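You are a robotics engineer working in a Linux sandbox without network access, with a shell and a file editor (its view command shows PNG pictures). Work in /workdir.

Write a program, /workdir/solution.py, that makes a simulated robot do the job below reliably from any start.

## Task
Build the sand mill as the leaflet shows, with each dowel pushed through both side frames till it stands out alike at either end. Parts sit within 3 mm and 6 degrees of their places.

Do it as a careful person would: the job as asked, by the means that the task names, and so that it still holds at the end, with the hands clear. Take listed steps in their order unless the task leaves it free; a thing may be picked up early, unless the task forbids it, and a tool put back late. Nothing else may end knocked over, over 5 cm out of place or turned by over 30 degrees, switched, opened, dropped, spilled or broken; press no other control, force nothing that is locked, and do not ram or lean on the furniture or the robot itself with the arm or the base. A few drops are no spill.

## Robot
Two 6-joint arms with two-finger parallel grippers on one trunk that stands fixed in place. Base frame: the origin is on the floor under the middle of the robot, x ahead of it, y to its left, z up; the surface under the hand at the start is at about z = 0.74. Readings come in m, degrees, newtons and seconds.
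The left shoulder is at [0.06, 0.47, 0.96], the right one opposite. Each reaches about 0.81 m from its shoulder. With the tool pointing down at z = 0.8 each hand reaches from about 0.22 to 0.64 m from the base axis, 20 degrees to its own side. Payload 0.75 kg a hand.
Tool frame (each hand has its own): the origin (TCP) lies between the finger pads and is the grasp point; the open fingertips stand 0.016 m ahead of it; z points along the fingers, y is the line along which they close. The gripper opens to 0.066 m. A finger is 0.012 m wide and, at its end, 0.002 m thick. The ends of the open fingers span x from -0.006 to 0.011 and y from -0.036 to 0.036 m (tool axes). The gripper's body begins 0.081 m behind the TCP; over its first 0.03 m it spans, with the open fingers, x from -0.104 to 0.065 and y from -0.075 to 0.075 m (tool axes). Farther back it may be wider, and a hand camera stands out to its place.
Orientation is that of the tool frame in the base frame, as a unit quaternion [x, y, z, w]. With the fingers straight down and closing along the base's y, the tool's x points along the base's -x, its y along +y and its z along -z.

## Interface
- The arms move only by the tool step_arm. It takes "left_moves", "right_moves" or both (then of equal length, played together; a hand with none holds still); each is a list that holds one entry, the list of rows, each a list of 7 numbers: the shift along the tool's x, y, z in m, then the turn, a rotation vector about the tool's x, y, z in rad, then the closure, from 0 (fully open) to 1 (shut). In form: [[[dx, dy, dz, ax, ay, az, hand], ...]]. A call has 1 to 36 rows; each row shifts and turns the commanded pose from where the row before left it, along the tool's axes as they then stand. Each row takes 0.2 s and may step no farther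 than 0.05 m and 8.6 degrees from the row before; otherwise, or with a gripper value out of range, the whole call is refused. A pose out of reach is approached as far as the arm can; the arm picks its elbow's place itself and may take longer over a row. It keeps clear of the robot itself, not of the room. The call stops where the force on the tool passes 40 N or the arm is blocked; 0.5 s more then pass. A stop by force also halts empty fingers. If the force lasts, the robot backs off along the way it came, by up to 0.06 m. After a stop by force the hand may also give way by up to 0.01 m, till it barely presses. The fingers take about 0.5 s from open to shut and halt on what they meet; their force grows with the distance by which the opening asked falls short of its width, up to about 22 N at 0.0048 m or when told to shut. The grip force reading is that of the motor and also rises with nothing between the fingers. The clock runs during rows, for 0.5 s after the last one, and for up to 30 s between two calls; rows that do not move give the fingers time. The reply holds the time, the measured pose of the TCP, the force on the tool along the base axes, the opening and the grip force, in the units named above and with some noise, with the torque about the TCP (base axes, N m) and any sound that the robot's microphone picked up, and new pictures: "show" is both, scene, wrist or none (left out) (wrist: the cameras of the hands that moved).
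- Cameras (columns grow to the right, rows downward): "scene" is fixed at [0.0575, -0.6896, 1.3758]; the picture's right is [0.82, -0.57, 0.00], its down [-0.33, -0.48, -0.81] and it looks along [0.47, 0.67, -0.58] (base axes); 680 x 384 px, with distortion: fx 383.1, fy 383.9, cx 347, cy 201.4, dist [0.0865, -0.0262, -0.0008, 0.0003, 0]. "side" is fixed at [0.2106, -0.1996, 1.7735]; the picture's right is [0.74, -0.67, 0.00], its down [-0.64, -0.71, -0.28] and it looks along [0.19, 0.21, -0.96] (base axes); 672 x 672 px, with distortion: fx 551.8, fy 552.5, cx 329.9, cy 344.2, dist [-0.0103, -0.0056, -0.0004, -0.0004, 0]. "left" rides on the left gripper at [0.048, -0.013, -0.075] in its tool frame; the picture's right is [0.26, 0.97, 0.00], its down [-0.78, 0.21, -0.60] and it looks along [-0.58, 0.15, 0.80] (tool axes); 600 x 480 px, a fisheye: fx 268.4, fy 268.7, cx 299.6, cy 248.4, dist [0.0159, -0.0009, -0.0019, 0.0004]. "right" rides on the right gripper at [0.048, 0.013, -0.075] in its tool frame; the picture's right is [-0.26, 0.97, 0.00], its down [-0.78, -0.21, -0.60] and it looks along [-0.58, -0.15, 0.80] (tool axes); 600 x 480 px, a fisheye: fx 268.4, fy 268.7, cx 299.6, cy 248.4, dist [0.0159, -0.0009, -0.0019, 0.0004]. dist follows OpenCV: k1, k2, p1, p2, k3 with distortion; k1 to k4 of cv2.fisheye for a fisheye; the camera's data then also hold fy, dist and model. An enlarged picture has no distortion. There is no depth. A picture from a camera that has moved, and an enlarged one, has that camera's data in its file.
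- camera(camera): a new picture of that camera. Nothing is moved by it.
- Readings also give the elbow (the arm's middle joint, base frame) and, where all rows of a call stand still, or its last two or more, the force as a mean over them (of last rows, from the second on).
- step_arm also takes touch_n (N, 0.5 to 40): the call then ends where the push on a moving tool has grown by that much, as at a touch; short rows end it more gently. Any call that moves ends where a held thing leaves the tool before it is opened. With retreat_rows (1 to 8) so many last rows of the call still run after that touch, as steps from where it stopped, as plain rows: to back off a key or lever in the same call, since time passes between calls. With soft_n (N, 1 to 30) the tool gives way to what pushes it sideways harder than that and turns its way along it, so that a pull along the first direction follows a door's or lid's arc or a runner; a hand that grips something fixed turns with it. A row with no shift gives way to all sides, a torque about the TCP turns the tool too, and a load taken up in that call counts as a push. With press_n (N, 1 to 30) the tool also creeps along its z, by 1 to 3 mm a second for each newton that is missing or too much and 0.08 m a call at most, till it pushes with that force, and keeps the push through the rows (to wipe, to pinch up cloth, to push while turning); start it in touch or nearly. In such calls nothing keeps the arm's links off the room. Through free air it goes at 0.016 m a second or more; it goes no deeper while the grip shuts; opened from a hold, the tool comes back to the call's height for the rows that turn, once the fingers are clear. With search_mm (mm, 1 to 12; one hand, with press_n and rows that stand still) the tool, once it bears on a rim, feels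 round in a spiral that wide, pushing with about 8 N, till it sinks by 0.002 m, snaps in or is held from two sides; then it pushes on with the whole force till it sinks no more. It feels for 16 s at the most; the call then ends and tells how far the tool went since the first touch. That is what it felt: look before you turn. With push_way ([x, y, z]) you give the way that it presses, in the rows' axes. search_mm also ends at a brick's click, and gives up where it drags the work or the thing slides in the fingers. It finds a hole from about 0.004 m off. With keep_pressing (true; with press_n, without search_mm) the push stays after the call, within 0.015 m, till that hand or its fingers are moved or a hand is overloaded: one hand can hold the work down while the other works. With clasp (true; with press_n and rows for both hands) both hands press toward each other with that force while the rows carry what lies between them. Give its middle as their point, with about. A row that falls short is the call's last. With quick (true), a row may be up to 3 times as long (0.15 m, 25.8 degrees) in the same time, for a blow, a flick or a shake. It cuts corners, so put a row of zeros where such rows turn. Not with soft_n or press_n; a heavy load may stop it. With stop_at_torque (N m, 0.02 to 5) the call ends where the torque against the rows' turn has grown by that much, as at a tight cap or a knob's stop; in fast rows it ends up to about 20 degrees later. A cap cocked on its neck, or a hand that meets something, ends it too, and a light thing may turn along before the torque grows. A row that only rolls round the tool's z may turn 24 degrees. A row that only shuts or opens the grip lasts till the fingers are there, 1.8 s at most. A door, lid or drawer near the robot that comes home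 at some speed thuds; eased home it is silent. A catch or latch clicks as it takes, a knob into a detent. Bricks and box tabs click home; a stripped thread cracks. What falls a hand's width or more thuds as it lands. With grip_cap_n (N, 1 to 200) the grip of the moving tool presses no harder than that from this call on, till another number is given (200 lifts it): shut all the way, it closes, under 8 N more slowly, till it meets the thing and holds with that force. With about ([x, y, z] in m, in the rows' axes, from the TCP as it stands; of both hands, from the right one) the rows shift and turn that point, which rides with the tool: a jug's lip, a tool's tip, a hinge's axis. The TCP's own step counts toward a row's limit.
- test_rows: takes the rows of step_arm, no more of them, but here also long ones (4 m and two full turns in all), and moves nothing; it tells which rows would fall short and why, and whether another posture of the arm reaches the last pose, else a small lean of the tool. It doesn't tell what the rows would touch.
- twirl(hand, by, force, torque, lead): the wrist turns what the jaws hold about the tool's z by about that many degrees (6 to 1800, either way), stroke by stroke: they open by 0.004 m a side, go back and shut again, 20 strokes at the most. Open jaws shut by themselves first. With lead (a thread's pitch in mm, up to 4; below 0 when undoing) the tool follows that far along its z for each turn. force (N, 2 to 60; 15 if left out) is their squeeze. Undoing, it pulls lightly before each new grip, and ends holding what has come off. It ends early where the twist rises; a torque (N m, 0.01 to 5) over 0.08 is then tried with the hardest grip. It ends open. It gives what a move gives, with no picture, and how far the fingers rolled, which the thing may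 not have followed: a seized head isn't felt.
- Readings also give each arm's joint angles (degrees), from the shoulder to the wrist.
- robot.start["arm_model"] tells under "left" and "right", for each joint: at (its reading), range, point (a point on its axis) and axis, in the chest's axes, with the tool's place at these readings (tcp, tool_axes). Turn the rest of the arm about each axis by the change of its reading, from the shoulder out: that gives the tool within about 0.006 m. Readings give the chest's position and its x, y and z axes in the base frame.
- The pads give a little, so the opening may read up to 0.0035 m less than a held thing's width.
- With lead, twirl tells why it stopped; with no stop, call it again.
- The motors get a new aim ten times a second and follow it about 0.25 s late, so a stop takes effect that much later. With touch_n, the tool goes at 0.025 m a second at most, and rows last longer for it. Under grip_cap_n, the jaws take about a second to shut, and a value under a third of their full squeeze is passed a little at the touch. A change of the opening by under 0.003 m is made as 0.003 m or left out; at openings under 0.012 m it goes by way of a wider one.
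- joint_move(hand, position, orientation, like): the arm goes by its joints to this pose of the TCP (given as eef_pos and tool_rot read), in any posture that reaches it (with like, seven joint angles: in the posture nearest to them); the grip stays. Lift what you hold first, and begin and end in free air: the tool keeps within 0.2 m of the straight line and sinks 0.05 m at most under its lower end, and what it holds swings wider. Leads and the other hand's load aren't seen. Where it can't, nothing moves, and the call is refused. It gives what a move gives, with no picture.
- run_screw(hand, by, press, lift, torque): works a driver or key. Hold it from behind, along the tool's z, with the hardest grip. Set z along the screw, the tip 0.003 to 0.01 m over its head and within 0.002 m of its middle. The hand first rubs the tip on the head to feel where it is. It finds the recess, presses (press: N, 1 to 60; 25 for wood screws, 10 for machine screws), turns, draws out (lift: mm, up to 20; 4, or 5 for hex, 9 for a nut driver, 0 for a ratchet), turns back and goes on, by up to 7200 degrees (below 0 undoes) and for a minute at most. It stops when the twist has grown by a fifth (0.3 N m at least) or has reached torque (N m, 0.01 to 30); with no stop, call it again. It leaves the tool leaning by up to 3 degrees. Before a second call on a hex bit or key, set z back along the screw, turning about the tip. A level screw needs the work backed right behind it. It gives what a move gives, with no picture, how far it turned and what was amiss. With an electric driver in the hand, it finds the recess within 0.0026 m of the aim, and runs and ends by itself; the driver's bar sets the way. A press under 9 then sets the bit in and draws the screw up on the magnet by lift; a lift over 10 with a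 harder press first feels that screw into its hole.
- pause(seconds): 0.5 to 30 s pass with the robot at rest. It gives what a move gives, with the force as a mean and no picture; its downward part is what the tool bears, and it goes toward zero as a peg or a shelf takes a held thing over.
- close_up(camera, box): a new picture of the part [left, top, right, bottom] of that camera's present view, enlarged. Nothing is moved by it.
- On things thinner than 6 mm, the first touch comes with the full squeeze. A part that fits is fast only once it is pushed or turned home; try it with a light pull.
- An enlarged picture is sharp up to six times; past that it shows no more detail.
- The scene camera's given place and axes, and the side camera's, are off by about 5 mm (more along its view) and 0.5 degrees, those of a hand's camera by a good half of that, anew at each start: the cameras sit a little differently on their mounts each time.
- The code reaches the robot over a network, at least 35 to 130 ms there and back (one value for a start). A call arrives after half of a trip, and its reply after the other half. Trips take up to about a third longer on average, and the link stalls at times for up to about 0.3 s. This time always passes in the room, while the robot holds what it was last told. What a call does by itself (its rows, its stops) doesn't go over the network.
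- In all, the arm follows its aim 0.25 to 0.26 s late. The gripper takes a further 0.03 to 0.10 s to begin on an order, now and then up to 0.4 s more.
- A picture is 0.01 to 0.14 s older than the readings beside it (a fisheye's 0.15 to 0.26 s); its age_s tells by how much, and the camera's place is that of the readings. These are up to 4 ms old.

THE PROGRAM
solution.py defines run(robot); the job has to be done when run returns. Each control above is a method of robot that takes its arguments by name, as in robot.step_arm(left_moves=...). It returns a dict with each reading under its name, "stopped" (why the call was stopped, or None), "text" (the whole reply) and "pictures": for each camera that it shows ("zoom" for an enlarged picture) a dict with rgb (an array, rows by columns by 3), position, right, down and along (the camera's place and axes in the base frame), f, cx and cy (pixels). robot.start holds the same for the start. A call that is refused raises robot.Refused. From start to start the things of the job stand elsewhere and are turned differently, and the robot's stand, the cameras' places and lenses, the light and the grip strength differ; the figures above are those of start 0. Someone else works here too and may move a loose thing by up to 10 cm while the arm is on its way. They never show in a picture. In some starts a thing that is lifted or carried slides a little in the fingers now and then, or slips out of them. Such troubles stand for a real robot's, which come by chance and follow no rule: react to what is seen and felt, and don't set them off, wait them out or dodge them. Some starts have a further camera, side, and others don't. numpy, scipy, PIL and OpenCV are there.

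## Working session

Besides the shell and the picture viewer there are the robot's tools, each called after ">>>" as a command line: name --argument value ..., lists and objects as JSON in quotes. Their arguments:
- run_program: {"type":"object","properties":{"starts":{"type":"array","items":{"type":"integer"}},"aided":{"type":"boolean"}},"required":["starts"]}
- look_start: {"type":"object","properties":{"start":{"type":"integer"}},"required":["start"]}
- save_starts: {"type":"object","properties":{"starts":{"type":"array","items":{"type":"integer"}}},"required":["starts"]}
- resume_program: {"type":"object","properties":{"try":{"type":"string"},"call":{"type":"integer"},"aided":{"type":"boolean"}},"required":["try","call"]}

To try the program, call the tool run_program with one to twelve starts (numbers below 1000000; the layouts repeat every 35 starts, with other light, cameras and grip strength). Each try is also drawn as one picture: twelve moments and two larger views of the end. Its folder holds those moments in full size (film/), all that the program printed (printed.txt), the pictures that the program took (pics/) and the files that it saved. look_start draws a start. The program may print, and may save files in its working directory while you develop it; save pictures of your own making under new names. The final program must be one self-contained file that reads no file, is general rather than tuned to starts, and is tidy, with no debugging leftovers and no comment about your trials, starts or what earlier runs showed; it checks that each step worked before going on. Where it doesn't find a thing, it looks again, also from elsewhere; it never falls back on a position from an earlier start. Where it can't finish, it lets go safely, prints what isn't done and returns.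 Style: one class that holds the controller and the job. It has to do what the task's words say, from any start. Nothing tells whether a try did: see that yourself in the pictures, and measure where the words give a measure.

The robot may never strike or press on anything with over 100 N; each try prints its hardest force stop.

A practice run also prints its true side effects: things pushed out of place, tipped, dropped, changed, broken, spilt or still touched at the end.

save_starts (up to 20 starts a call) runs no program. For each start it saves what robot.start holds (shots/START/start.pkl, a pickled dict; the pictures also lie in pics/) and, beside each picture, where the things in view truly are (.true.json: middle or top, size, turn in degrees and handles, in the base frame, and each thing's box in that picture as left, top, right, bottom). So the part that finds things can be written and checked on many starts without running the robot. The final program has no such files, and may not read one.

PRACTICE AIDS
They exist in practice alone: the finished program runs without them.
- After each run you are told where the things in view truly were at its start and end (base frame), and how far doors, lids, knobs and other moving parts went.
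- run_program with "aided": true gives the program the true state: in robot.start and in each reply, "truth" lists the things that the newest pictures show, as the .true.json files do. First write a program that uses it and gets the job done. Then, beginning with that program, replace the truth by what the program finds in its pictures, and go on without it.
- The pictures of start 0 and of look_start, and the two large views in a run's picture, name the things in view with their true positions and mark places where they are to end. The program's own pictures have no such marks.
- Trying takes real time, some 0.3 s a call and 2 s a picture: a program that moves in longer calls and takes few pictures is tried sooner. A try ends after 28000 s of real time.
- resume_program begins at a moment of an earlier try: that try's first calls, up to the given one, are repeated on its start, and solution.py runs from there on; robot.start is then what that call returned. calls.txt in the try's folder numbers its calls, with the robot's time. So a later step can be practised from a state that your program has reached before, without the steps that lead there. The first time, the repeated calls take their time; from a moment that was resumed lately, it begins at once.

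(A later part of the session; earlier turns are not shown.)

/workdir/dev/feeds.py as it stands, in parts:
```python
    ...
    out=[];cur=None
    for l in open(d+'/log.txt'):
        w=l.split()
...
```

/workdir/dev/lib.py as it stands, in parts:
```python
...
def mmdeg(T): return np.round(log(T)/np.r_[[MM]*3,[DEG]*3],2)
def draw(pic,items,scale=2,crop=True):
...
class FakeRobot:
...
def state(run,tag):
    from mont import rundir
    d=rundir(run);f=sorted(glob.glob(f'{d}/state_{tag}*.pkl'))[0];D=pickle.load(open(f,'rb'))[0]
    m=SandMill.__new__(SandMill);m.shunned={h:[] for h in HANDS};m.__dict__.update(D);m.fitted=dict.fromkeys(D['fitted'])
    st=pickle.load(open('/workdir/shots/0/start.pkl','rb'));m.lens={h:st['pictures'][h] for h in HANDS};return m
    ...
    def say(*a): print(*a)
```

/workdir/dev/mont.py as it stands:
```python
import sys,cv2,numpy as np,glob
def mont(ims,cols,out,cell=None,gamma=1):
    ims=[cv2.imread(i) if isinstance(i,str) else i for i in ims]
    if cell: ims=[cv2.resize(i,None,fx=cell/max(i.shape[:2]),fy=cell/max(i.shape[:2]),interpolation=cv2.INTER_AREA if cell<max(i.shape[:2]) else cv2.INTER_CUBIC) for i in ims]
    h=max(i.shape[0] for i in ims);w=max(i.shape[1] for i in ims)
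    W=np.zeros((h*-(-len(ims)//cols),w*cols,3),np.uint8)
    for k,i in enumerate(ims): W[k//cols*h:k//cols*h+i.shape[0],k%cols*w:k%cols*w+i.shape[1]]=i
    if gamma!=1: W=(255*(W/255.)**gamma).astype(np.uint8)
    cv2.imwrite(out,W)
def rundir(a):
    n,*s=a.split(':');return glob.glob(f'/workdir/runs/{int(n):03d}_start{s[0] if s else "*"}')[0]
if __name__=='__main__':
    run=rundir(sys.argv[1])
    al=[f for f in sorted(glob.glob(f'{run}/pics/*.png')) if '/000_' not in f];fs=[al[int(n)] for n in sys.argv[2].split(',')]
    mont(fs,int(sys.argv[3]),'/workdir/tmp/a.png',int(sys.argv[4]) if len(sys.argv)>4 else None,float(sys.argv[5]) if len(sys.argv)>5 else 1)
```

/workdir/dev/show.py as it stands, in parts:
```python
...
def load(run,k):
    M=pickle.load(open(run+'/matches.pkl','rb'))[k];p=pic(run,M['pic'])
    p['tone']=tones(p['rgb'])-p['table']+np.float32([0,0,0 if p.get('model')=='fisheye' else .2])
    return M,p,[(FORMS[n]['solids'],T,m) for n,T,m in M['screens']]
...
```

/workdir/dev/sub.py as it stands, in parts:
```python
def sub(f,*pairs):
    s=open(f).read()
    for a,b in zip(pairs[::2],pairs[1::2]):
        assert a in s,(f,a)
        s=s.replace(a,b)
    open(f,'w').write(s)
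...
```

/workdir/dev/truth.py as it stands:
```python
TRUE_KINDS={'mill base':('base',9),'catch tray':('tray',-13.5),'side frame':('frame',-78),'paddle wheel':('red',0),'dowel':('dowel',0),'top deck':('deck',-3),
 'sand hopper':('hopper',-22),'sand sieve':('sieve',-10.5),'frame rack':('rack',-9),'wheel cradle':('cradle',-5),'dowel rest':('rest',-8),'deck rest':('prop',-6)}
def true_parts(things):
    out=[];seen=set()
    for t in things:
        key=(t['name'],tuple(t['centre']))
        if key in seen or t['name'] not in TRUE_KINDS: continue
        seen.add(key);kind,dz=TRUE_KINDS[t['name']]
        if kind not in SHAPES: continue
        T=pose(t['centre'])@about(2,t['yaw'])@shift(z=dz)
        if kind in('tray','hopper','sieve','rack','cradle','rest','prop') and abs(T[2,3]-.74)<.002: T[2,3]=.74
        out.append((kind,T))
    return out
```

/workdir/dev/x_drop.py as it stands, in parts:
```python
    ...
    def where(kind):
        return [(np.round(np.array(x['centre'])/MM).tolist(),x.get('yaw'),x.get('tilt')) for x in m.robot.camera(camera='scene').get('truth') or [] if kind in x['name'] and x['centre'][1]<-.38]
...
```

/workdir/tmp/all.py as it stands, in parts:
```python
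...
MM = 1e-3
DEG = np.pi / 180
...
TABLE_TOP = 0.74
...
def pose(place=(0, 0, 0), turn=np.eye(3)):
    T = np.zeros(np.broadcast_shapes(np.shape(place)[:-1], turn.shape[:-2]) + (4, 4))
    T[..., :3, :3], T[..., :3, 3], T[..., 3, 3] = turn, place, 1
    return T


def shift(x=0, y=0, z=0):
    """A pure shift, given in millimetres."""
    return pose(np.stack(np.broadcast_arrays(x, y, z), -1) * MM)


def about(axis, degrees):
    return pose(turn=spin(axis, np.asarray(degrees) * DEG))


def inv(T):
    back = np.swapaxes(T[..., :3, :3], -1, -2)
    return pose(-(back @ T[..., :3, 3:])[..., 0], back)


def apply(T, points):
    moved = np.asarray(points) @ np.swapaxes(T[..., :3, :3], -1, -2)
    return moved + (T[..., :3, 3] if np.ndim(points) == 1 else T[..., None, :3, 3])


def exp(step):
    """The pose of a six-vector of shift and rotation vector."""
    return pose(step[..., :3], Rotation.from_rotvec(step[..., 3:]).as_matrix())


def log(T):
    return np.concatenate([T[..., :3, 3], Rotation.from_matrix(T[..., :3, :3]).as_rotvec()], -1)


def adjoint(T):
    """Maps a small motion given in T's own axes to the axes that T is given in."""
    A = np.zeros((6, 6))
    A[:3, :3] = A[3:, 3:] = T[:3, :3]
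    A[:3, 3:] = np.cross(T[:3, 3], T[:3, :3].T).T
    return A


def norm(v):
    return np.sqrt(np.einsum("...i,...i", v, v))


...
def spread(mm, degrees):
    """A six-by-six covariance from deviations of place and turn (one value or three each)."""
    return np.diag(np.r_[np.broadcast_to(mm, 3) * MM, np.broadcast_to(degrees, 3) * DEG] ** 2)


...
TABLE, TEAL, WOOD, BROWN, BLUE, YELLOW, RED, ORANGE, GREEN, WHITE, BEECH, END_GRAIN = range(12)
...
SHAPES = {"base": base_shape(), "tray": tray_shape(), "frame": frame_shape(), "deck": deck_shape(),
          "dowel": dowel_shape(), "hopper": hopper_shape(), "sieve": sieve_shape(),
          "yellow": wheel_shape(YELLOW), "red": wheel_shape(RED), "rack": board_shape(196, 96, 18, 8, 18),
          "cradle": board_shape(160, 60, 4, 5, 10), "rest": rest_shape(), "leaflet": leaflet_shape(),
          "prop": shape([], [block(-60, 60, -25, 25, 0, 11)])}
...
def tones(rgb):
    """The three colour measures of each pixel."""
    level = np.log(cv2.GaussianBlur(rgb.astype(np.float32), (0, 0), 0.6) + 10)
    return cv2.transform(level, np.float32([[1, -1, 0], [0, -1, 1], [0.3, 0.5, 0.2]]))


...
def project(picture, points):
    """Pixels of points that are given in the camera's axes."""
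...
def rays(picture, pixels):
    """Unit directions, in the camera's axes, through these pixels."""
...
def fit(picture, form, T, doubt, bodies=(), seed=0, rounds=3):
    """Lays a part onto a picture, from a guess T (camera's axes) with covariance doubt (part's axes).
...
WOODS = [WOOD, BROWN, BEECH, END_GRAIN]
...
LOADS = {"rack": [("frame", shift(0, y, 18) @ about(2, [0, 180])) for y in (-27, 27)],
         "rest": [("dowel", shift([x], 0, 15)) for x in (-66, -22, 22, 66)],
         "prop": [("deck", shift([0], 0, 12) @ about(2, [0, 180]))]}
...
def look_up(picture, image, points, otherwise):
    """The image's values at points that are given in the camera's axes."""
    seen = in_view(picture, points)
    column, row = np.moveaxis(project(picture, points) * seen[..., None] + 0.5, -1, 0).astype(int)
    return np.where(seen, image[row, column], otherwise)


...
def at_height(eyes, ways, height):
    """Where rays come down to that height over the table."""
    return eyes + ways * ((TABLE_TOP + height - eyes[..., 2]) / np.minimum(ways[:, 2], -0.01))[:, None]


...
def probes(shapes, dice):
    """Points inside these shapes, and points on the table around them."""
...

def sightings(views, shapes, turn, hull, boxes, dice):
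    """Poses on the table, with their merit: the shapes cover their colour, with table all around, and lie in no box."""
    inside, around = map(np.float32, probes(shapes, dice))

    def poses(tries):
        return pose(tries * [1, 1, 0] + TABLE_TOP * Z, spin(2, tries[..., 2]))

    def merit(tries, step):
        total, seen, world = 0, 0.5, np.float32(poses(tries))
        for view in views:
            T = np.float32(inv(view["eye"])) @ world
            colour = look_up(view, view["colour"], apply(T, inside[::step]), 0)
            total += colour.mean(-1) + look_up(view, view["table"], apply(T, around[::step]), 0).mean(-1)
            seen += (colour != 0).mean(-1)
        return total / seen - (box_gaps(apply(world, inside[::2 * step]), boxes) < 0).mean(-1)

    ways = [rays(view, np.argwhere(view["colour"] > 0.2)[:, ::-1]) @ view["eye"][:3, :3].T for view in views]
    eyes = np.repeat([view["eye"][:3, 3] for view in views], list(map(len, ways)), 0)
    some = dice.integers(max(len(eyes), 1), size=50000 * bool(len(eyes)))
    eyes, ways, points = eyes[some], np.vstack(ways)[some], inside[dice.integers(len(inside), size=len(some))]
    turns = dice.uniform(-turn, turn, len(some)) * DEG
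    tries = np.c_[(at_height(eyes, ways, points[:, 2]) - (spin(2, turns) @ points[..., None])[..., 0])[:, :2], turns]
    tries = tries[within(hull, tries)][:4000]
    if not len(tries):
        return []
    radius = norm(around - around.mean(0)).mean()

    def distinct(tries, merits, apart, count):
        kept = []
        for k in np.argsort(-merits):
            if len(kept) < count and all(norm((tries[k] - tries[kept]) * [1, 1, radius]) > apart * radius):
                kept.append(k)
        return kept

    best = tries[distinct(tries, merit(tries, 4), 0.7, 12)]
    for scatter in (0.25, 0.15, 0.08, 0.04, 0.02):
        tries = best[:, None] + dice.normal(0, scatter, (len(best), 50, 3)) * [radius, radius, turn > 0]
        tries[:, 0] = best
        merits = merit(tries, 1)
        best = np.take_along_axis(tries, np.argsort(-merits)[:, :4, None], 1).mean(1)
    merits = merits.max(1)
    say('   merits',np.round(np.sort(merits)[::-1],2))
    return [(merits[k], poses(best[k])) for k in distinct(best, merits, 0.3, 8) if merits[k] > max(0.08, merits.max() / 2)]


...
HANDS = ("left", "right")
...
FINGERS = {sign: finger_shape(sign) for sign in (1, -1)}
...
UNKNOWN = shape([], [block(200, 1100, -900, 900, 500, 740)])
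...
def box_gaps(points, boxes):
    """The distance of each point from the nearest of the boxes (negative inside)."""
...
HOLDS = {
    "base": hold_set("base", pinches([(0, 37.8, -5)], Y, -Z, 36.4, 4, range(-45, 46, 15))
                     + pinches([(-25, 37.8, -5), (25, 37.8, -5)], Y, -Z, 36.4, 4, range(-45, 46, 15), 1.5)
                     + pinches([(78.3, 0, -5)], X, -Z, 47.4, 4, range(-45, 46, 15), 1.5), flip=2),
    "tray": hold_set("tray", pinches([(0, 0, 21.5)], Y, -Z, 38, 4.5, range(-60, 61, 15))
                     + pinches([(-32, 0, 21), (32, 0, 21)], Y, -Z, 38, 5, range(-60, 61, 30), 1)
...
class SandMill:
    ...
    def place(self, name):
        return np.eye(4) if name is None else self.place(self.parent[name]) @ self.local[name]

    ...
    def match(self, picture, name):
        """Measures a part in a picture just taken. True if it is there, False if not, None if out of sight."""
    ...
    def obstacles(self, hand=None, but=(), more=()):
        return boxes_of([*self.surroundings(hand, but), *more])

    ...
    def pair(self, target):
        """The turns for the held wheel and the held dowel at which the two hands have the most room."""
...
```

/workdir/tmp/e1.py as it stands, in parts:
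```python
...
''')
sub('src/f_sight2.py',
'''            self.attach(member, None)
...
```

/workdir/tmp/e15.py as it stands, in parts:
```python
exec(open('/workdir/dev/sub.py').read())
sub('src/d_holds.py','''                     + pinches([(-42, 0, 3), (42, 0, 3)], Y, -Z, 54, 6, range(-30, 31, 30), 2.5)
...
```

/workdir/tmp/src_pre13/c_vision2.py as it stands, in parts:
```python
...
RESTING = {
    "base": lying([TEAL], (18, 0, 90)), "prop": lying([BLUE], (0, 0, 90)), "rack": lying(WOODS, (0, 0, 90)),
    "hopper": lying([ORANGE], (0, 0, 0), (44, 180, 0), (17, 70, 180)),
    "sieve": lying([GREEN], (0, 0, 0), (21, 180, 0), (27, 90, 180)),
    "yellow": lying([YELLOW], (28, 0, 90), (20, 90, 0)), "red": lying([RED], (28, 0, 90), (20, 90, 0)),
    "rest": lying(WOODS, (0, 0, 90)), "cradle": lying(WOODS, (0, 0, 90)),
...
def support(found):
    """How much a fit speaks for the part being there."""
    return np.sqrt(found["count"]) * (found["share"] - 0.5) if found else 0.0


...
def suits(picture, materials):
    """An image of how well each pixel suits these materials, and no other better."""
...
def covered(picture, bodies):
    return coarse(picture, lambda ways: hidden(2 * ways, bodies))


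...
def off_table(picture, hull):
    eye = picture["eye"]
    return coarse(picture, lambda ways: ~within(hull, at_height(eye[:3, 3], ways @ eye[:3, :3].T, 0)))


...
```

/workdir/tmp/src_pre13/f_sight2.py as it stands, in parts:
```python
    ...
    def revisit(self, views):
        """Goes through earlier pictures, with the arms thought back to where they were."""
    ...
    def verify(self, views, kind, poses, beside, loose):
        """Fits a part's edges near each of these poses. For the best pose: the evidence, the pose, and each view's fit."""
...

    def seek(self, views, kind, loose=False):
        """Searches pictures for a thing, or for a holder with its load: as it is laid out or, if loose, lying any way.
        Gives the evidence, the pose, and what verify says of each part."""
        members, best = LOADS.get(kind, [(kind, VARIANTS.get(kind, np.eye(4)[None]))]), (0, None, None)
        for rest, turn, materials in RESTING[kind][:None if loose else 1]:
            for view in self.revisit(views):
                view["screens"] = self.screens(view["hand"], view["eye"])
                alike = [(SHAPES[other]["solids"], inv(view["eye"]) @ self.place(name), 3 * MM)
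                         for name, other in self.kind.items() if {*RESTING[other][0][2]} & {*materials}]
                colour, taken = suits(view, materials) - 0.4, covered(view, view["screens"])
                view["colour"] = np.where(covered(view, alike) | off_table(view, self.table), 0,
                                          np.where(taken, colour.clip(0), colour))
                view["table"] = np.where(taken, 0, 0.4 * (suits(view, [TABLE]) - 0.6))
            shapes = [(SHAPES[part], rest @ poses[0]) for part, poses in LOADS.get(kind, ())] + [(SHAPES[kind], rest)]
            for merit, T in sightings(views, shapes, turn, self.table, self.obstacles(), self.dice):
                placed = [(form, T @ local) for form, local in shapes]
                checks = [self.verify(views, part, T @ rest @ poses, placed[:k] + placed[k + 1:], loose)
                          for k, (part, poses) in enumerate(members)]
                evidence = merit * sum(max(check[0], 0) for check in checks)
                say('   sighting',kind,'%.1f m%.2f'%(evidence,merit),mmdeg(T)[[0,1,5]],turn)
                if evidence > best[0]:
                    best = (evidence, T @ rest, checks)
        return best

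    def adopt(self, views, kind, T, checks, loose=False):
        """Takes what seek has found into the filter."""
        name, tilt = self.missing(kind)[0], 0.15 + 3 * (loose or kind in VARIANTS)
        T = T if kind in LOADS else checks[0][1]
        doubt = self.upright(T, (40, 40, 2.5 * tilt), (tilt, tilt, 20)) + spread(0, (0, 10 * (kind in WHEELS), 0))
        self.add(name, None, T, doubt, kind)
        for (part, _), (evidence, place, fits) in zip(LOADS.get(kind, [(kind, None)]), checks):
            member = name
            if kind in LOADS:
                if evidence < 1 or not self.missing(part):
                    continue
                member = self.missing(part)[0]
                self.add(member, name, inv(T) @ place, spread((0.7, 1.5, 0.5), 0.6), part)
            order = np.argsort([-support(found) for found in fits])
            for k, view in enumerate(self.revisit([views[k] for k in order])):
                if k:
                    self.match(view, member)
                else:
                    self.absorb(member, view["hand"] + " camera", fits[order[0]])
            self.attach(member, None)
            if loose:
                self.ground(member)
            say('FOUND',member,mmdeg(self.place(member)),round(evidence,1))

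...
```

```bash
cd /workdir && cat dev/sub.py && cat dev/show.py | head -30 && cat > tmp/e17.py <<'EOF'
exec(open('/workdir/dev/sub.py').read())
sub('c_vision2','''def sightings(views, shapes, turn, hull, boxes, dice):
''','''def coloured_rays(views, dice):
    """The eyes and ways of many rays, drawn from the pixels that have the colour that is searched for."""
    ways = [rays(view, np.argwhere(view["colour"] > 0.2)[:, ::-1]) @ view["eye"][:3, :3].T for view in views]
    eyes = np.repeat([view["eye"][:3, 3] for view in views], list(map(len, ways)), 0)
    some = dice.integers(max(len(eyes), 1), size=50000 * bool(len(eyes)))
    return eyes[some], np.vstack(ways)[some]


def distinct(places, merits, apart, count):
    """The best few of these places that lie so far apart."""
    kept = []
    for k in np.argsort(-merits):
        if len(kept) < count and all(norm(places[k] - places[kept]) > apart):
            kept.append(k)
    return kept


def sightings(views, shapes, turn, hull, boxes, dice):
''','''    ways = [rays(view, np.argwhere(view["colour"] > 0.2)[:, ::-1]) @ view["eye"][:3, :3].T for view in views]
    eyes = np.repeat([view["eye"][:3, 3] for view in views], list(map(len, ways)), 0)
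    some = dice.integers(max(len(eyes), 1), size=50000 * bool(len(eyes)))
    eyes, ways, points = eyes[some], np.vstack(ways)[some], inside[dice.integers(len(inside), size=len(some))]
    turns = dice.uniform(-turn, turn, len(some)) * DEG
''','''    eyes, ways = coloured_rays(views, dice)
    points, turns = inside[dice.integers(len(inside), size=len(eyes))], dice.uniform(-turn, turn, len(eyes)) * DEG
''','''
    def distinct(tries, merits, apart, count):
        kept = []
        for k in np.argsort(-merits):
            if len(kept) < count and all(norm((tries[k] - tries[kept]) * [1, 1, radius]) > apart * radius):
                kept.append(k)
        return kept

    best = tries[distinct(tries, merit(tries, 4), 0.7, 12)]
''','''    best = tries[distinct(tries / [radius, radius, 1], merit(tries, 4), 0.7, 12)]
''','''    return [(merits[k], poses(best[k])) for k in distinct(best, merits, 0.3, 8) if merits[k] > max(0.08, merits.max() / 2)]
''','''    kept = distinct(best / [radius, radius, 1], merits, 0.3, 8)
    return [(merits[k], poses(best[k])) for k in kept if merits[k] > max(0.08, merits.max() / 2)]


def glimpses(views, form, focus, boxes, dice):
    """Poses near the focus, at any height and tilt, in which a shape covers its colour from all sides and lies in no box."""
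    inside = np.float32(probes([(form, np.eye(4))], dice)[0])
    centre, radius = pose(inside.mean(0)), norm(inside - inside.mean(0)).mean()
    inside = apply(inv(centre), inside)

    def merit(points):
        points = np.float32(points)
        colour = sum(look_up(view, view["colour"], apply(np.float32(inv(view["eye"])), points), 0) for view in views)
        return colour.mean(-1) / len(views) - (box_gaps(points[..., ::2, :], boxes) < -MM).mean(-1)

    eyes, ways = coloured_rays(views, dice)
    spots = at_height(eyes, ways, 0.2 * dice.random(len(eyes)) ** 1.5)
    spots = spots[norm((spots - focus)[:, :2]) < 0.2]
    if len(spots) < 10:
        return []
    spots = spots[np.argsort(-merit(spots[:, None]))[:1 + len(spots) // 10]]
    tries = pose(dice.choice(spots, 12000), Rotation.random(12000, dice).as_matrix()) @ pose(-dice.choice(inside, 12000))
    for count, scatter in ((40, 0.3), (40, 0.2), (30, 0.2), (30, 0.12), (20, 0.12), (20, 0.07), (20, 0.04), (20, 0.03)):
        merits = merit(apply(tries, inside[::2 + 2 * (len(tries) > 5000)]))
        points = apply(tries, inside)
        spreads = np.einsum("kni,knj->kij", points - tries[:, None, :3, 3], points - tries[:, None, :3, 3]).reshape(-1, 9) / len(inside)
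        best = tries[distinct(np.c_[tries[:, :3, 3] / radius, spreads / radius ** 2], merits, 0.3, count)]
        steps = dice.normal(0, scatter, (len(best), 100, 6)) * np.repeat([radius / 2, 1], 3)
        steps[:, 0] = 0
        tries = (best[:, None] @ exp(steps.reshape(-1, 6)).reshape(-1, 100, 4, 4)).reshape(-1, 4, 4)
    say('   glimpses',np.round(merit(apply(best,inside))[:8],2))
    return best[:8]  @ inv(centre)
''')
EOF
cp -r src src_bak_0330; grep -n "def sub" -A12 dev/sub.py | head -30
```

```text
def sub(f,*pairs):
    s=open(f).read()
    for a,b in zip(pairs[::2],pairs[1::2]):
        assert a in s,(f,a)
        s=s.replace(a,b)
    open(f,'w').write(s)
def cut(f,a,b,new):
    s=open(f).read();i=s.index(a);j=s.index(b,i) if b else len(s)
    open(f,'w').write(s[:i]+new+s[j:])
"""show.py RUN[:START] m1,m2,.. cols [cell]: overlays of logged matches (guess yellow, fit magenta) -> tmp/a.png"""
import sys
exec(open('/workdir/dev/lib.py').read())
from mont import rundir
FORMS=dict(SHAPES,f1=FINGERS[1],f2=FINGERS[-1],pl=PALMS['left'],pr=PALMS['right'],link=LINK)
def pic(run,n):
    fs=sorted((f for f in glob.glob(run+'/pics/*.png') if '/000_' not in f),key=lambda f:int(f.split('/')[-1].split('_')[0]))
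    p=pickle.load(open(run+'/pics.pkl','rb'))[n];p['rgb']=cv2.imread(fs[n-1])[:,:,::-1].copy();return p
def load(run,k):
    M=pickle.load(open(run+'/matches.pkl','rb'))[k];p=pic(run,M['pic'])
    p['tone']=tones(p['rgb'])-p['table']+np.float32([0,0,0 if p.get('model')=='fisheye' else .2])
    return M,p,[(FORMS[n]['solids'],T,m) for n,T,m in M['screens']]
if __name__=='__main__':
    run=rundir(sys.argv[1]);ims=[]
    for k in sys.argv[2].split(','):
        M,p,scr=load(run,int(k.strip('gwr')));T=M['guess'] if 'g' in k or M['pose'] is None else M['pose']
        im=draw(p,[] if 'r' in k else [(SHAPES[M['kind']],T,scr)],2,'w' not in k).copy();cv2.putText(im,k,(5,25),0,.9,(0,255,0),2);ims.append(im)
    mont(ims,int(sys.argv[3]),'/workdir/tmp/a.png',int(sys.argv[4]) if len(sys.argv)>4 else 600,.8)
1:def sub(f,*pairs):
2-    s=open(f).read()
3-    for a,b in zip(pairs[::2],pairs[1::2]):
4-        assert a in s,(f,a)
5-        s=s.replace(a,b)
6-    open(f,'w').write(s)
7-def cut(f,a,b,new):
8-    s=open(f).read();i=s.index(a);j=s.index(b,i) if b else len(s)
9-    open(f,'w').write(s[:i]+new+s[j:])
```

```bash
cd /workdir && sed -i "s/sub('c_vision2'/sub('src\/c_vision2.py'/" tmp/e17.py && cat >> tmp/e17.py <<'EOF'
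sub('src/c_vision2.py','''    return best[:8]  @ inv(centre)
''','''    return (best[:8, None] @ np.array([np.eye(4), *(about(axis, 180) for axis in range(3))]) @ inv(centre)).reshape(-1, 4, 4)
''')
sub('src/f_sight2.py','''    def seek(self, views, kind, loose=False):
''','''    def tint(self, views, *groups):
        """Notes in each view how much each pixel speaks for a new thing of one of these groups of materials, and for bare table."""
        def colour(materials):
            alike = [(SHAPES[kind]["solids"], inv(view["eye"]) @ self.place(name), 3 * MM)
                     for name, kind in self.kind.items() if {*RESTING[kind][0][2]} & {*materials}]
            suited = suits(view, materials) - 0.4
            return np.where(covered(view, alike) | off_table(view, self.table), 0, np.where(taken, suited.clip(0), suited))

        for view in self.revisit(views):
            view["screens"] = self.screens(view["hand"], view["eye"])
            taken = covered(view, view["screens"])
            view["colour"] = np.max([*map(colour, groups)], 0)
            view["table"] = np.where(taken, 0, 0.4 * (suits(view, [TABLE]) - 0.6))

    def seek(self, views, kind, loose=False):
''','''            for view in self.revisit(views):
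                view["screens"] = self.screens(view["hand"], view["eye"])
                alike = [(SHAPES[other]["solids"], inv(view["eye"]) @ self.place(name), 3 * MM)
                         for name, other in self.kind.items() if {*RESTING[other][0][2]} & {*materials}]
                colour, taken = suits(view, materials) - 0.4, covered(view, view["screens"])
                view["colour"] = np.where(covered(view, alike) | off_table(view, self.table), 0,
                                          np.where(taken, colour.clip(0), colour))
                view["table"] = np.where(taken, 0, 0.4 * (suits(view, [TABLE]) - 0.6))
''','''            self.tint(views, materials)
''','''    def adopt(self, views, kind, T, checks, loose=False):
''','''    def seek_propped(self, views, kind, focus):
        """Like seek, for a part near the focus that has come to rest on or against something else."""
        form, change = SHAPES[kind], adjoint(pose(SHAPES[kind]["points"].mean(0)))
        self.tint(views, RESTING[kind][0][2], RESTING[kind][-1][2])
        fits = [(view, fit(view, form, inv(view["eye"]) @ T, change @ spread(4, 8) @ change.T, view["screens"]))
                for T in glimpses(views, form, focus, self.obstacles(), self.dice) for view in views]
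        poses = [view["eye"] @ found["pose"] for view, found in sorted(fits, key=lambda pair: -support(pair[1]))[:10] if found]
        if not poses:
            return 0, None, None
        check = self.verify(views, kind, poses, [], True)
        say('   propped',kind,'%.1f'%check[0],mmdeg(check[1]),[f and round(f['share'],2) for f in check[2]])
        return 0.3 * check[0], check[1], [check]

    def adopt(self, views, kind, T, checks, loose=False):
''')
EOF
python3 tmp/e17.py && cat > dev/refind.py <<'EOF'
"""refind.py RUN:START name first_call last_call state_tag [kind override]: replays a find offline with the general search"""
import sys
exec(open('/workdir/dev/lib.py').read())
from mont import rundir
def views_of(run,a,b):
    fs=sorted((f for f in glob.glob(run+'/pics/*.png') if '/000_' not in f),key=lambda f:int(f.split('/')[-1].split('_')[0]))
    P=pickle.load(open(run+'/pics.pkl','rb'));out=[]
    for n,f in enumerate(fs,1):
        if a<=int(f.split('/')[-1].split('_')[0])<=b and n in P and P[n].get('model')=='fisheye':
            p=dict(P[n]);p['rgb']=cv2.imread(f)[:,:,::-1].copy();p['tone']=tones(p['rgb'])-p['table'];p['tilt']=.7;p['number']=n;out.append(p)
    return out
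SandMill.revisit=lambda self,views:iter(views)
def screens(self,hand,camera,but=()):
    back,own=inv(camera),self.local[hand+' camera']
    return [(FINGERS[s]['solids'],inv(own)@shift(y=s*33),2*MM) for s in(1,-1)]+[(SHAPES[k]['solids'],back@self.place(n),.3*MM) for n,k in self.kind.items() if n not in but and self.parent[n] not in HANDS]
SandMill.screens=screens
def show(views,kind,T,out='/workdir/tmp/a.png'):
    ims=[]
    for v in views:
        c=project(v,apply(inv(v['eye'])@T,SHAPES[kind]['points'].mean(0)));im=draw(v,[(SHAPES[kind],inv(v['eye'])@T,v['screens'])],2,False)
        x,y=np.clip(2*c-200,0,[800,560]).astype(int);ims.append(im[y:y+400,x:x+400].copy())
    mont(ims,3,out,None,.8)
if __name__=='__main__':
    run,name,a,b,tag=sys.argv[1:6];m=state(run,tag);V=views_of(rundir(run),int(a),int(b));kind=name.split()[0]
    focus=np.r_[m.place(name)[:2,3],TABLE_TOP];print(len(V),'views, focus',focus)
    m.kind.pop(name);t=time.time();e,T,checks=m.seek_propped(V,kind,focus);print(e,time.time()-t)
    if T is not None: print('middle',apply(T,SHAPES[kind]['points'].mean(0)));show(V,kind,T)
EOF
export OMP_NUM_THREADS=1 OPENBLAS_NUM_THREADS=1; python3 dev/refind.py 73:1018 deck 660 678 659
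```

```text
9 views, focus [ 0.4088 -0.1694  0.74  ]
   glimpses [0.44 0.43 0.45 0.42 0.42 0.41 0.4  0.41]
   propped deck 9.8 [351.43  61.74 821.11 -91.77 -41.09  99.46] [np.float64(0.49), np.float64(0.05), np.float64(0.54), np.float64(0.75), np.float64(0.79), np.float64(0.8), np.float64(0.59), np.float64(0.89), np.float64(0.46)]
2.932075344765864 10.873619318008423
middle [0.3485 0.0615 0.8217]
```

```bash
cd /workdir && sed -i 's/if a<=int(f.split(.\/.)\[-1\].split(._.)\[0\])<=b and n in P/if a<=n<=b and n in P/' dev/refind.py && grep -n "a<=n" dev/refind.py; export OMP_NUM_THREADS=1 OPENBLAS_NUM_THREADS=1; python3 dev/refind.py 73:1018 deck 262 267 659
```

```text
9:        if a<=n<=b and n in P and P[n].get('model')=='fisheye':
6 views, focus [ 0.4088 -0.1694  0.74  ]
   glimpses [0.28 0.25 0.32 0.25 0.31 0.21 0.24 0.25]
   propped deck 1.3 [ 530.33 -330.05  709.78  131.57   -6.05  -80.08] [None, np.float64(0.33), np.float64(0.44), np.float64(0.73), np.float64(0.88), np.float64(0.22)]
0.3994272530058188 5.875420331954956
middle [ 0.5275 -0.3309  0.7091]
```

View /workdir/tmp/a.png

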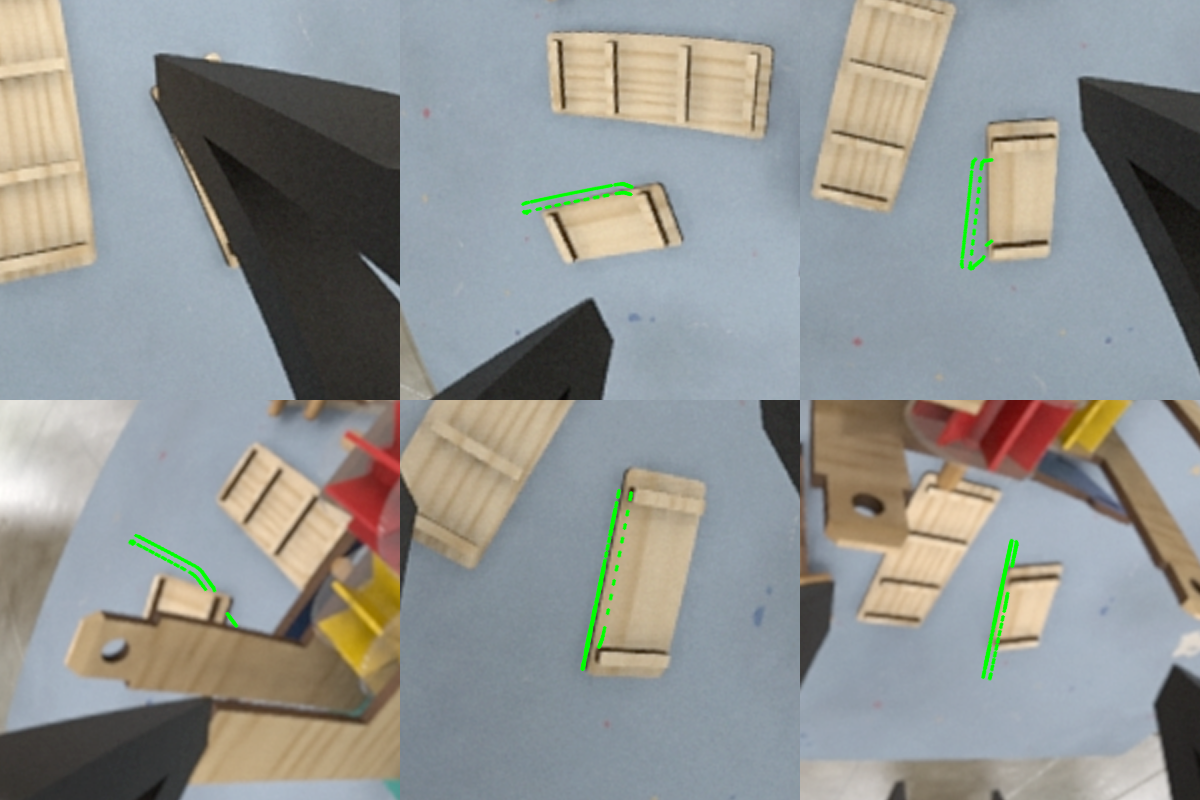

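```bash
cd /workdir && export OMP_NUM_THREADS=1 OPENBLAS_NUM_THREADS=1; cat > tmp/g1.py <<'EOF'
exec(open('/workdir/dev/refind.py').read().split("if __name__")[0])
run='73:1018';m=state(run,'659');V=views_of(rundir(run),262,267);kind=name='deck'
focus=np.r_[m.place(name)[:2,3],TABLE_TOP];m.kind.pop(name)
m.tint(V,RESTING[kind][0][2],RESTING[kind][-1][2])
G=glimpses(V,SHAPES[kind],focus,m.obstacles(),m.dice)
for T in G[::4]: print(mmdeg(T),np.round(T[:3,2],2))
ims=[]
for v in V:
    ims.append(v['rgb'][:,:,::-1].copy());c=v['colour'];ims.append(np.uint8(np.stack([(-c).clip(0)*400,c.clip(0)*400,0*c],-1)))
mont(ims,4,'/workdir/tmp/a.png',400)
EOF
python3 tmp/g1.py
```

```text
   glimpses [0.28 0.25 0.32 0.25 0.31 0.21 0.24 0.25]
[ 527.75 -301.3   723.06  -15.4  -111.63   41.  ] [-0.87 -0.37 -0.32]
[ 533.24 -331.49  723.72  -18.32 -117.58   29.74] [-0.86 -0.23 -0.45]
[ 533.2  -313.35  721.56  127.53   -3.7   -80.98] [-0.86 -0.38 -0.34]
[ 534.04 -292.85  722.55   -0.78 -111.69   51.91] [-0.76 -0.59 -0.27]
[ 536.17 -324.24  720.81   -2.7  -113.57   20.66] [-0.89 -0.23 -0.38]
[ 538.43 -316.06  713.54  -34.8  -120.52   15.95] [-0.82  0.03 -0.57]
[ 494.72 -275.4   775.21   72.17   85.47  104.18] [ 0.86  0.5  -0.01]
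[ 546.41 -311.67  720.67  131.16  -17.1   -83.83] [-0.9  -0.22 -0.37]
```

View /workdir/tmp/a.png

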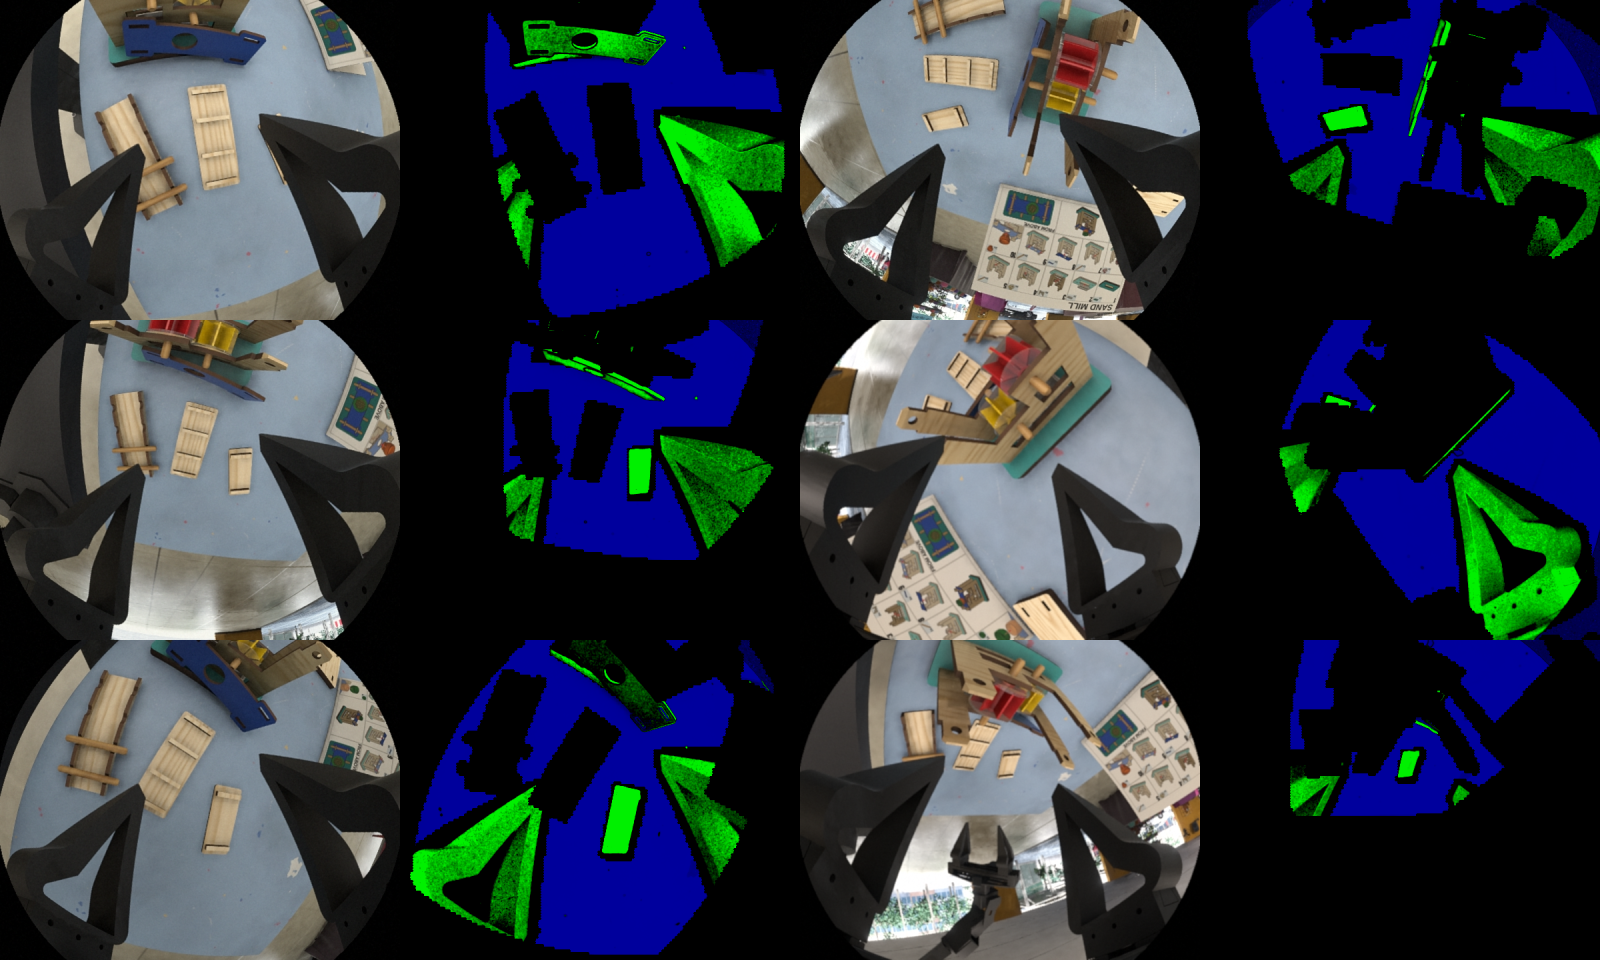

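```bash
cd /workdir && export OMP_NUM_THREADS=1 OPENBLAS_NUM_THREADS=1; cat > tmp/e18.py <<'EOF'
exec(open('/workdir/dev/sub.py').read())
sub('src/f_sight2.py','''            alike = [(SHAPES[kind]["solids"], inv(view["eye"]) @ self.place(name), 3 * MM)
                     for name, kind in self.kind.items() if {*RESTING[kind][0][2]} & {*materials}]
''','''            alike = self.screens(view["hand"], view["eye"], but=self.kind) + [
                (SHAPES[kind]["solids"], inv(view["eye"]) @ self.place(name), 3 * MM) for name, kind in self.kind.items()
                if {*(WOODS if kind in LOADS else RESTING[kind][0][2])} & {*materials}]
''','''focus, self.obstacles(), self.dice)''','''focus, boxes, self.dice)''','''        self.tint(views, RESTING[kind][0][2], RESTING[kind][-1][2])
''','''        boxes = self.obstacles(more=[(UNKNOWN, np.eye(4))])
        self.tint(views, RESTING[kind][0][2], RESTING[kind][-1][2])
''')
EOF
python3 tmp/e18.py; python3 dev/refind.py 73:1018 deck 262 267 659
```

```text
6 views, focus [ 0.4088 -0.1694  0.74  ]
   glimpses [0.21 0.16 0.15 0.14 0.12 0.14 0.17 0.18]
   propped deck 12.5 [ 394.36 -123.4   781.75   85.58   -3.5    -9.16] [np.float64(0.72), np.float64(0.81), np.float64(0.78), np.float64(0.69), np.float64(0.44), np.float64(0.74)]
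3.7392261102252498 7.339991807937622
middle [ 0.3934 -0.1263  0.782 ]
```

View /workdir/tmp/a.png

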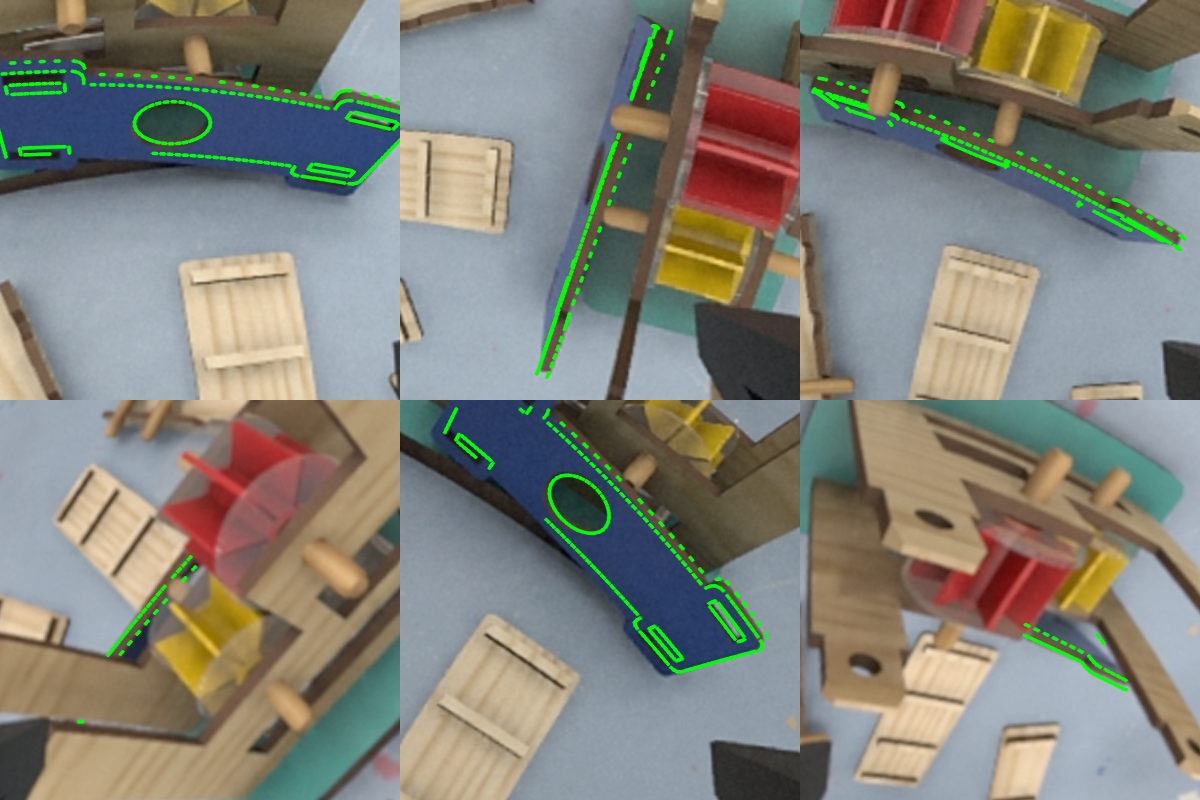

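```bash
cd /workdir && export OMP_NUM_THREADS=1 OPENBLAS_NUM_THREADS=1; cat > tmp/g2.py <<'EOF'
import re,os
exec(open('/workdir/dev/refind.py').read().split("if __name__")[0])
say=lambda *a:None
def cases(pats):
    for d in sorted(sum((glob.glob(f'/workdir/runs/{p}_start*') for p in pats),[])):
        if not os.path.exists(d+'/pics.pkl'): continue
        L=open(d+'/log.txt',errors='ignore').read().split('\n');p=0;cur=None
        for l in L:
            g=re.match(r'\[(\d+) \d+s\] +(.*)',l)
            if not g: continue
            n,t=int(g[1]),g[2]
            if t.startswith('find '): cur=dict(d=d,n=n,name=t[5:].strip(),p=p,k=0,far=False)
            elif cur and t.startswith('watch') and not cur['far']: cur['k']+=1
            elif cur and t.startswith('survey'): cur['far']=True
            elif cur and t.startswith('FOUND') and cur['name'].split()[0] in t:
                cur['pose']=np.array(re.search(r'\[(.*)\]',t)[1].split(),float);p=max(p,cur['p']+cur['k']);yield cur;cur=None
            elif (h:=re.match(r'm\d+ p(\d+)',t)): p=max(p,int(h[1]))
if __name__=='__main__':
  part,of=int(sys.argv[1]),int(sys.argv[2])
  for i,c in enumerate(cases(sys.argv[3:])):
    if i%of!=part: continue
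    d=c['d'];tags=[int(os.path.basename(f).split('_')[1]) for f in glob.glob(d+'/state_*.pkl')];tag=max(t for t in tags if t<=c['n'])
    run=d.split('/')[-1].replace('_start',':');m=state(run,f'{tag}_');V=views_of(d,c['p']+1,c['p']+c['k']);name=c['name'];kind=name.split()[0]
    if name not in m.kind or not V: continue
    focus=np.r_[m.place(name)[:2,3],TABLE_TOP];m.kind.pop(name);t=time.time();e,T,ch=m.seek_propped(V,kind,focus)
    G=exp(c['pose']*np.r_[[MM]*3,[DEG]*3]);mid=SHAPES[kind]['points'].mean(0);ax=HOLDS[kind]['axis'] or 2
    if T is not None: T=V[int(np.argmax([support(f) for f in ch[0][2]]))]['eye']@max(ch[0][2],key=support)['pose'] if max(ch[0][2],key=support) else T
    print(run,c['n'],name,len(V),'far' if c['far'] else '','moved %.0f'%(norm((apply(G,mid)-focus)[:2])/MM),'ev %.1f'%e,T is not None and 'off %.0f mm axis %.0f'%(norm(apply(T,mid)-apply(G,mid))/MM,np.degrees(np.arccos(np.clip(T[:3,ax]@G[:3,ax],-1,1)))),'%.0fs'%(time.time()-t),flush=True)
EOF
(python3 tmp/g2.py 0 2 041 042 054 058 067 069 073 > tmp/g2a.txt 2>&1 &  python3 tmp/g2.py 1 2 041 042 054 058 067 069 073 > tmp/g2b.txt 2>&1; wait); cat tmp/g2a.txt tmp/g2b.txt | sort -k3,3 -s
```

```text
    focus=np.r_[m.place(name)[:2,3],TABLE_TOP];m.kind.pop(name);t=time.time();e,T,ch=m.seek_propped(V,kind,focus)
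                                                                                     ~~~~~~~~~~~~~~^^^^^^^^^^^^^^
                      ~~~~~~~~~~~~~~~~~^^^^^^^^^^^
                                                 ^^^^^^^^^^^^^
    focus=np.r_[m.place(name)[:2,3],TABLE_TOP];m.kind.pop(name);t=time.time();e,T,ch=m.seek_propped(V,kind,focus)
                                                                                     ~~~~~~~~~~~~~~^^^^^^^^^^^^^^
                      ~~~~~~~~~~~~~~~~~^^^^^^^^^^^
                                                 ^^^^^^^^^^^^^
    height = 190 if self.missing("frame") or not self.surveyed else 60 * bool(self.missing(*HOLDS))
    height = 190 if self.missing("frame") or not self.surveyed else 60 * bool(self.missing(*HOLDS))
    return boxes_of([*self.surroundings(hand, but), *more])
    return boxes_of([*self.surroundings(hand, but), *more])
  File "/workdir/tmp/g2.py", line 25, in <module>
  File "/workdir/tmp/all.py", line 1534, in seek_propped
  File "/workdir/tmp/all.py", line 1696, in obstacles
  File "/workdir/tmp/all.py", line 1692, in surroundings
  File "/workdir/tmp/g2.py", line 25, in <module>
  File "/workdir/tmp/all.py", line 1534, in seek_propped
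  File "/workdir/tmp/all.py", line 1696, in obstacles
  File "/workdir/tmp/all.py", line 1692, in surroundings
AttributeError: 'SandMill' object has no attribute 'surveyed'. Did you mean: 'survey'?
AttributeError: 'SandMill' object has no attribute 'surveyed'. Did you mean: 'survey'?
Traceback (most recent call last):
Traceback (most recent call last):
```

```bash
cd /workdir && export OMP_NUM_THREADS=1 OPENBLAS_NUM_THREADS=1; sed -i 's/m.shunned={h:\[\] for h in HANDS};m.__dict__.update(D)/m.shunned={h:[] for h in HANDS};m.surveyed=True;m.__dict__.update(D)/' dev/lib.py
(python3 tmp/g2.py 0 2 041 042 054 058 067 069 073 > tmp/g2a.txt 2>&1 &  python3 tmp/g2.py 1 2 041 042 054 058 067 069 073 > tmp/g2b.txt 2>&1; wait); cat tmp/g2a.txt tmp/g2b.txt | sort -k3,3 -s | cut -c1-150
```

```text
042:62 31 base 2  moved 84 ev 0.9 off 83 mm axis 73 3s
054:69 85 base 2  moved 59 ev 3.9 off 1 mm axis 0 3s
069:105 67 base 2  moved 31 ev -1.3 off 77 mm axis 112 3s
041:55 782 base 6 far moved 36 ev -0.6 off 82 mm axis 115 6s
042:64 171 base 2  moved 76 ev 2.5 off 1 mm axis 0 3s
042:68 66 base 2  moved 56 ev 1.5 off 123 mm axis 113 3s
054:71 899 base 2  moved 1 ev 1.0 off 61 mm axis 124 3s
069:107 1214 base 6 far moved 20 ev 1.1 off 2 mm axis 0 7s
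042:65 719 deck 2  moved 300 ev 0.0 False 0s
058:87 1052 deck 1  moved 1 ev 1.8 off 1 mm axis 0 2s
058:87 1094 deck 1  moved 0 ev 1.4 off 0 mm axis 0 2s
058:87 1138 deck 1  moved 1 ev -0.5 off 97 mm axis 76 2s
058:87 1182 deck 1  moved 0 ev 1.2 off 85 mm axis 130 1s
067:96 750 deck 2  moved 142 ev 0.4 off 37 mm axis 36 3s
069:100 642 deck 2  moved 333 ev 0.0 False 0s
058:87 1074 deck 1  moved 1 ev 2.1 off 1 mm axis 0 2s
058:87 1116 deck 1  moved 0 ev 1.2 off 82 mm axis 133 2s
058:87 1160 deck 1  moved 1 ev 1.5 off 0 mm axis 0 2s
041:55 761 dowel 3 2  moved 498 ev 0.0 False 2s
067:92 757 dowel 1 2  moved 53 ev 2.2 off 12 mm axis 140 2s
067:97 260 dowel 4 2  moved 90 ev -0.3 off 170 mm axis 132 3s
073:1019 308 dowel 4 2  moved 46 ev 1.9 off 4 mm axis 177 3s
041:57 269 dowel 4 2  moved 45 ev 2.3 off 2 mm axis 178 2s
042:66 280 dowel 4 2  moved 158 ev 2.2 off 2 mm axis 174 2s
058:87 835 dowel 2 2  moved 69 ev 1.4 off 25 mm axis 49 3s
067:97 861 dowel 1 2  moved 83 ev 2.3 off 5 mm axis 4 2s
069:104 454 dowel 2 2  moved 78 ev 2.0 off 2 mm axis 1 3s
069:105 642 dowel 3 2  moved 60 ev 2.4 off 23 mm axis 31 2s
073:1017 149 frame 1 6 far moved 37 ev 15.6 off 0 mm axis 0 9s
067:96 1501 hopper 2  moved 3 ev 2.4 off 3 mm axis 1 2s
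041:55 980 red 4 far moved 62 ev 0.5 off 3 mm axis 178 4s
042:66 548 red 4  moved 57 ev 1.7 off 1 mm axis 177 4s
067:95 108 red 2  moved 18 ev 2.1 off 7 mm axis 0 2s
067:95 577 red 2  moved 60 ev 1.6 off 4 mm axis 180 2s
069:106 70 red 2  moved 67 ev 1.8 off 2 mm axis 0 2s
058:89 459 red 2  moved 91 ev 1.6 off 8 mm axis 1 2s
067:95 49 red 2  moved 100 ev 1.1 off 6 mm axis 176 2s
067:95 145 red 2  moved 57 ev 1.9 off 6 mm axis 2 2s
073:1017 191 red 2  moved 50 ev 1.4 off 2 mm axis 0 2s
073:1018 511 red 2  moved 104 ev 1.4 off 4 mm axis 178 2s
058:87 24 sieve 2  moved 92 ev 1.2 off 9 mm axis 48 2s
067:93 389 sieve 2  moved 47 ev 1.9 off 17 mm axis 3 2s
041:57 362 yellow 4 far moved 214 ev 0.9 off 21 mm axis 97 4s
073:1018 238 yellow 2  moved 106 ev 1.6 off 5 mm axis 9 2s
042:61 40 yellow 2  moved 40 ev 1.8 off 3 mm axis 4 2s
067:93 328 yellow 4 far moved 56 ev 1.6 off 5 mm axis 3 4s
067:96 306 yellow 4 far moved 76 ev 0.7 off 6 mm axis 176 4s
```

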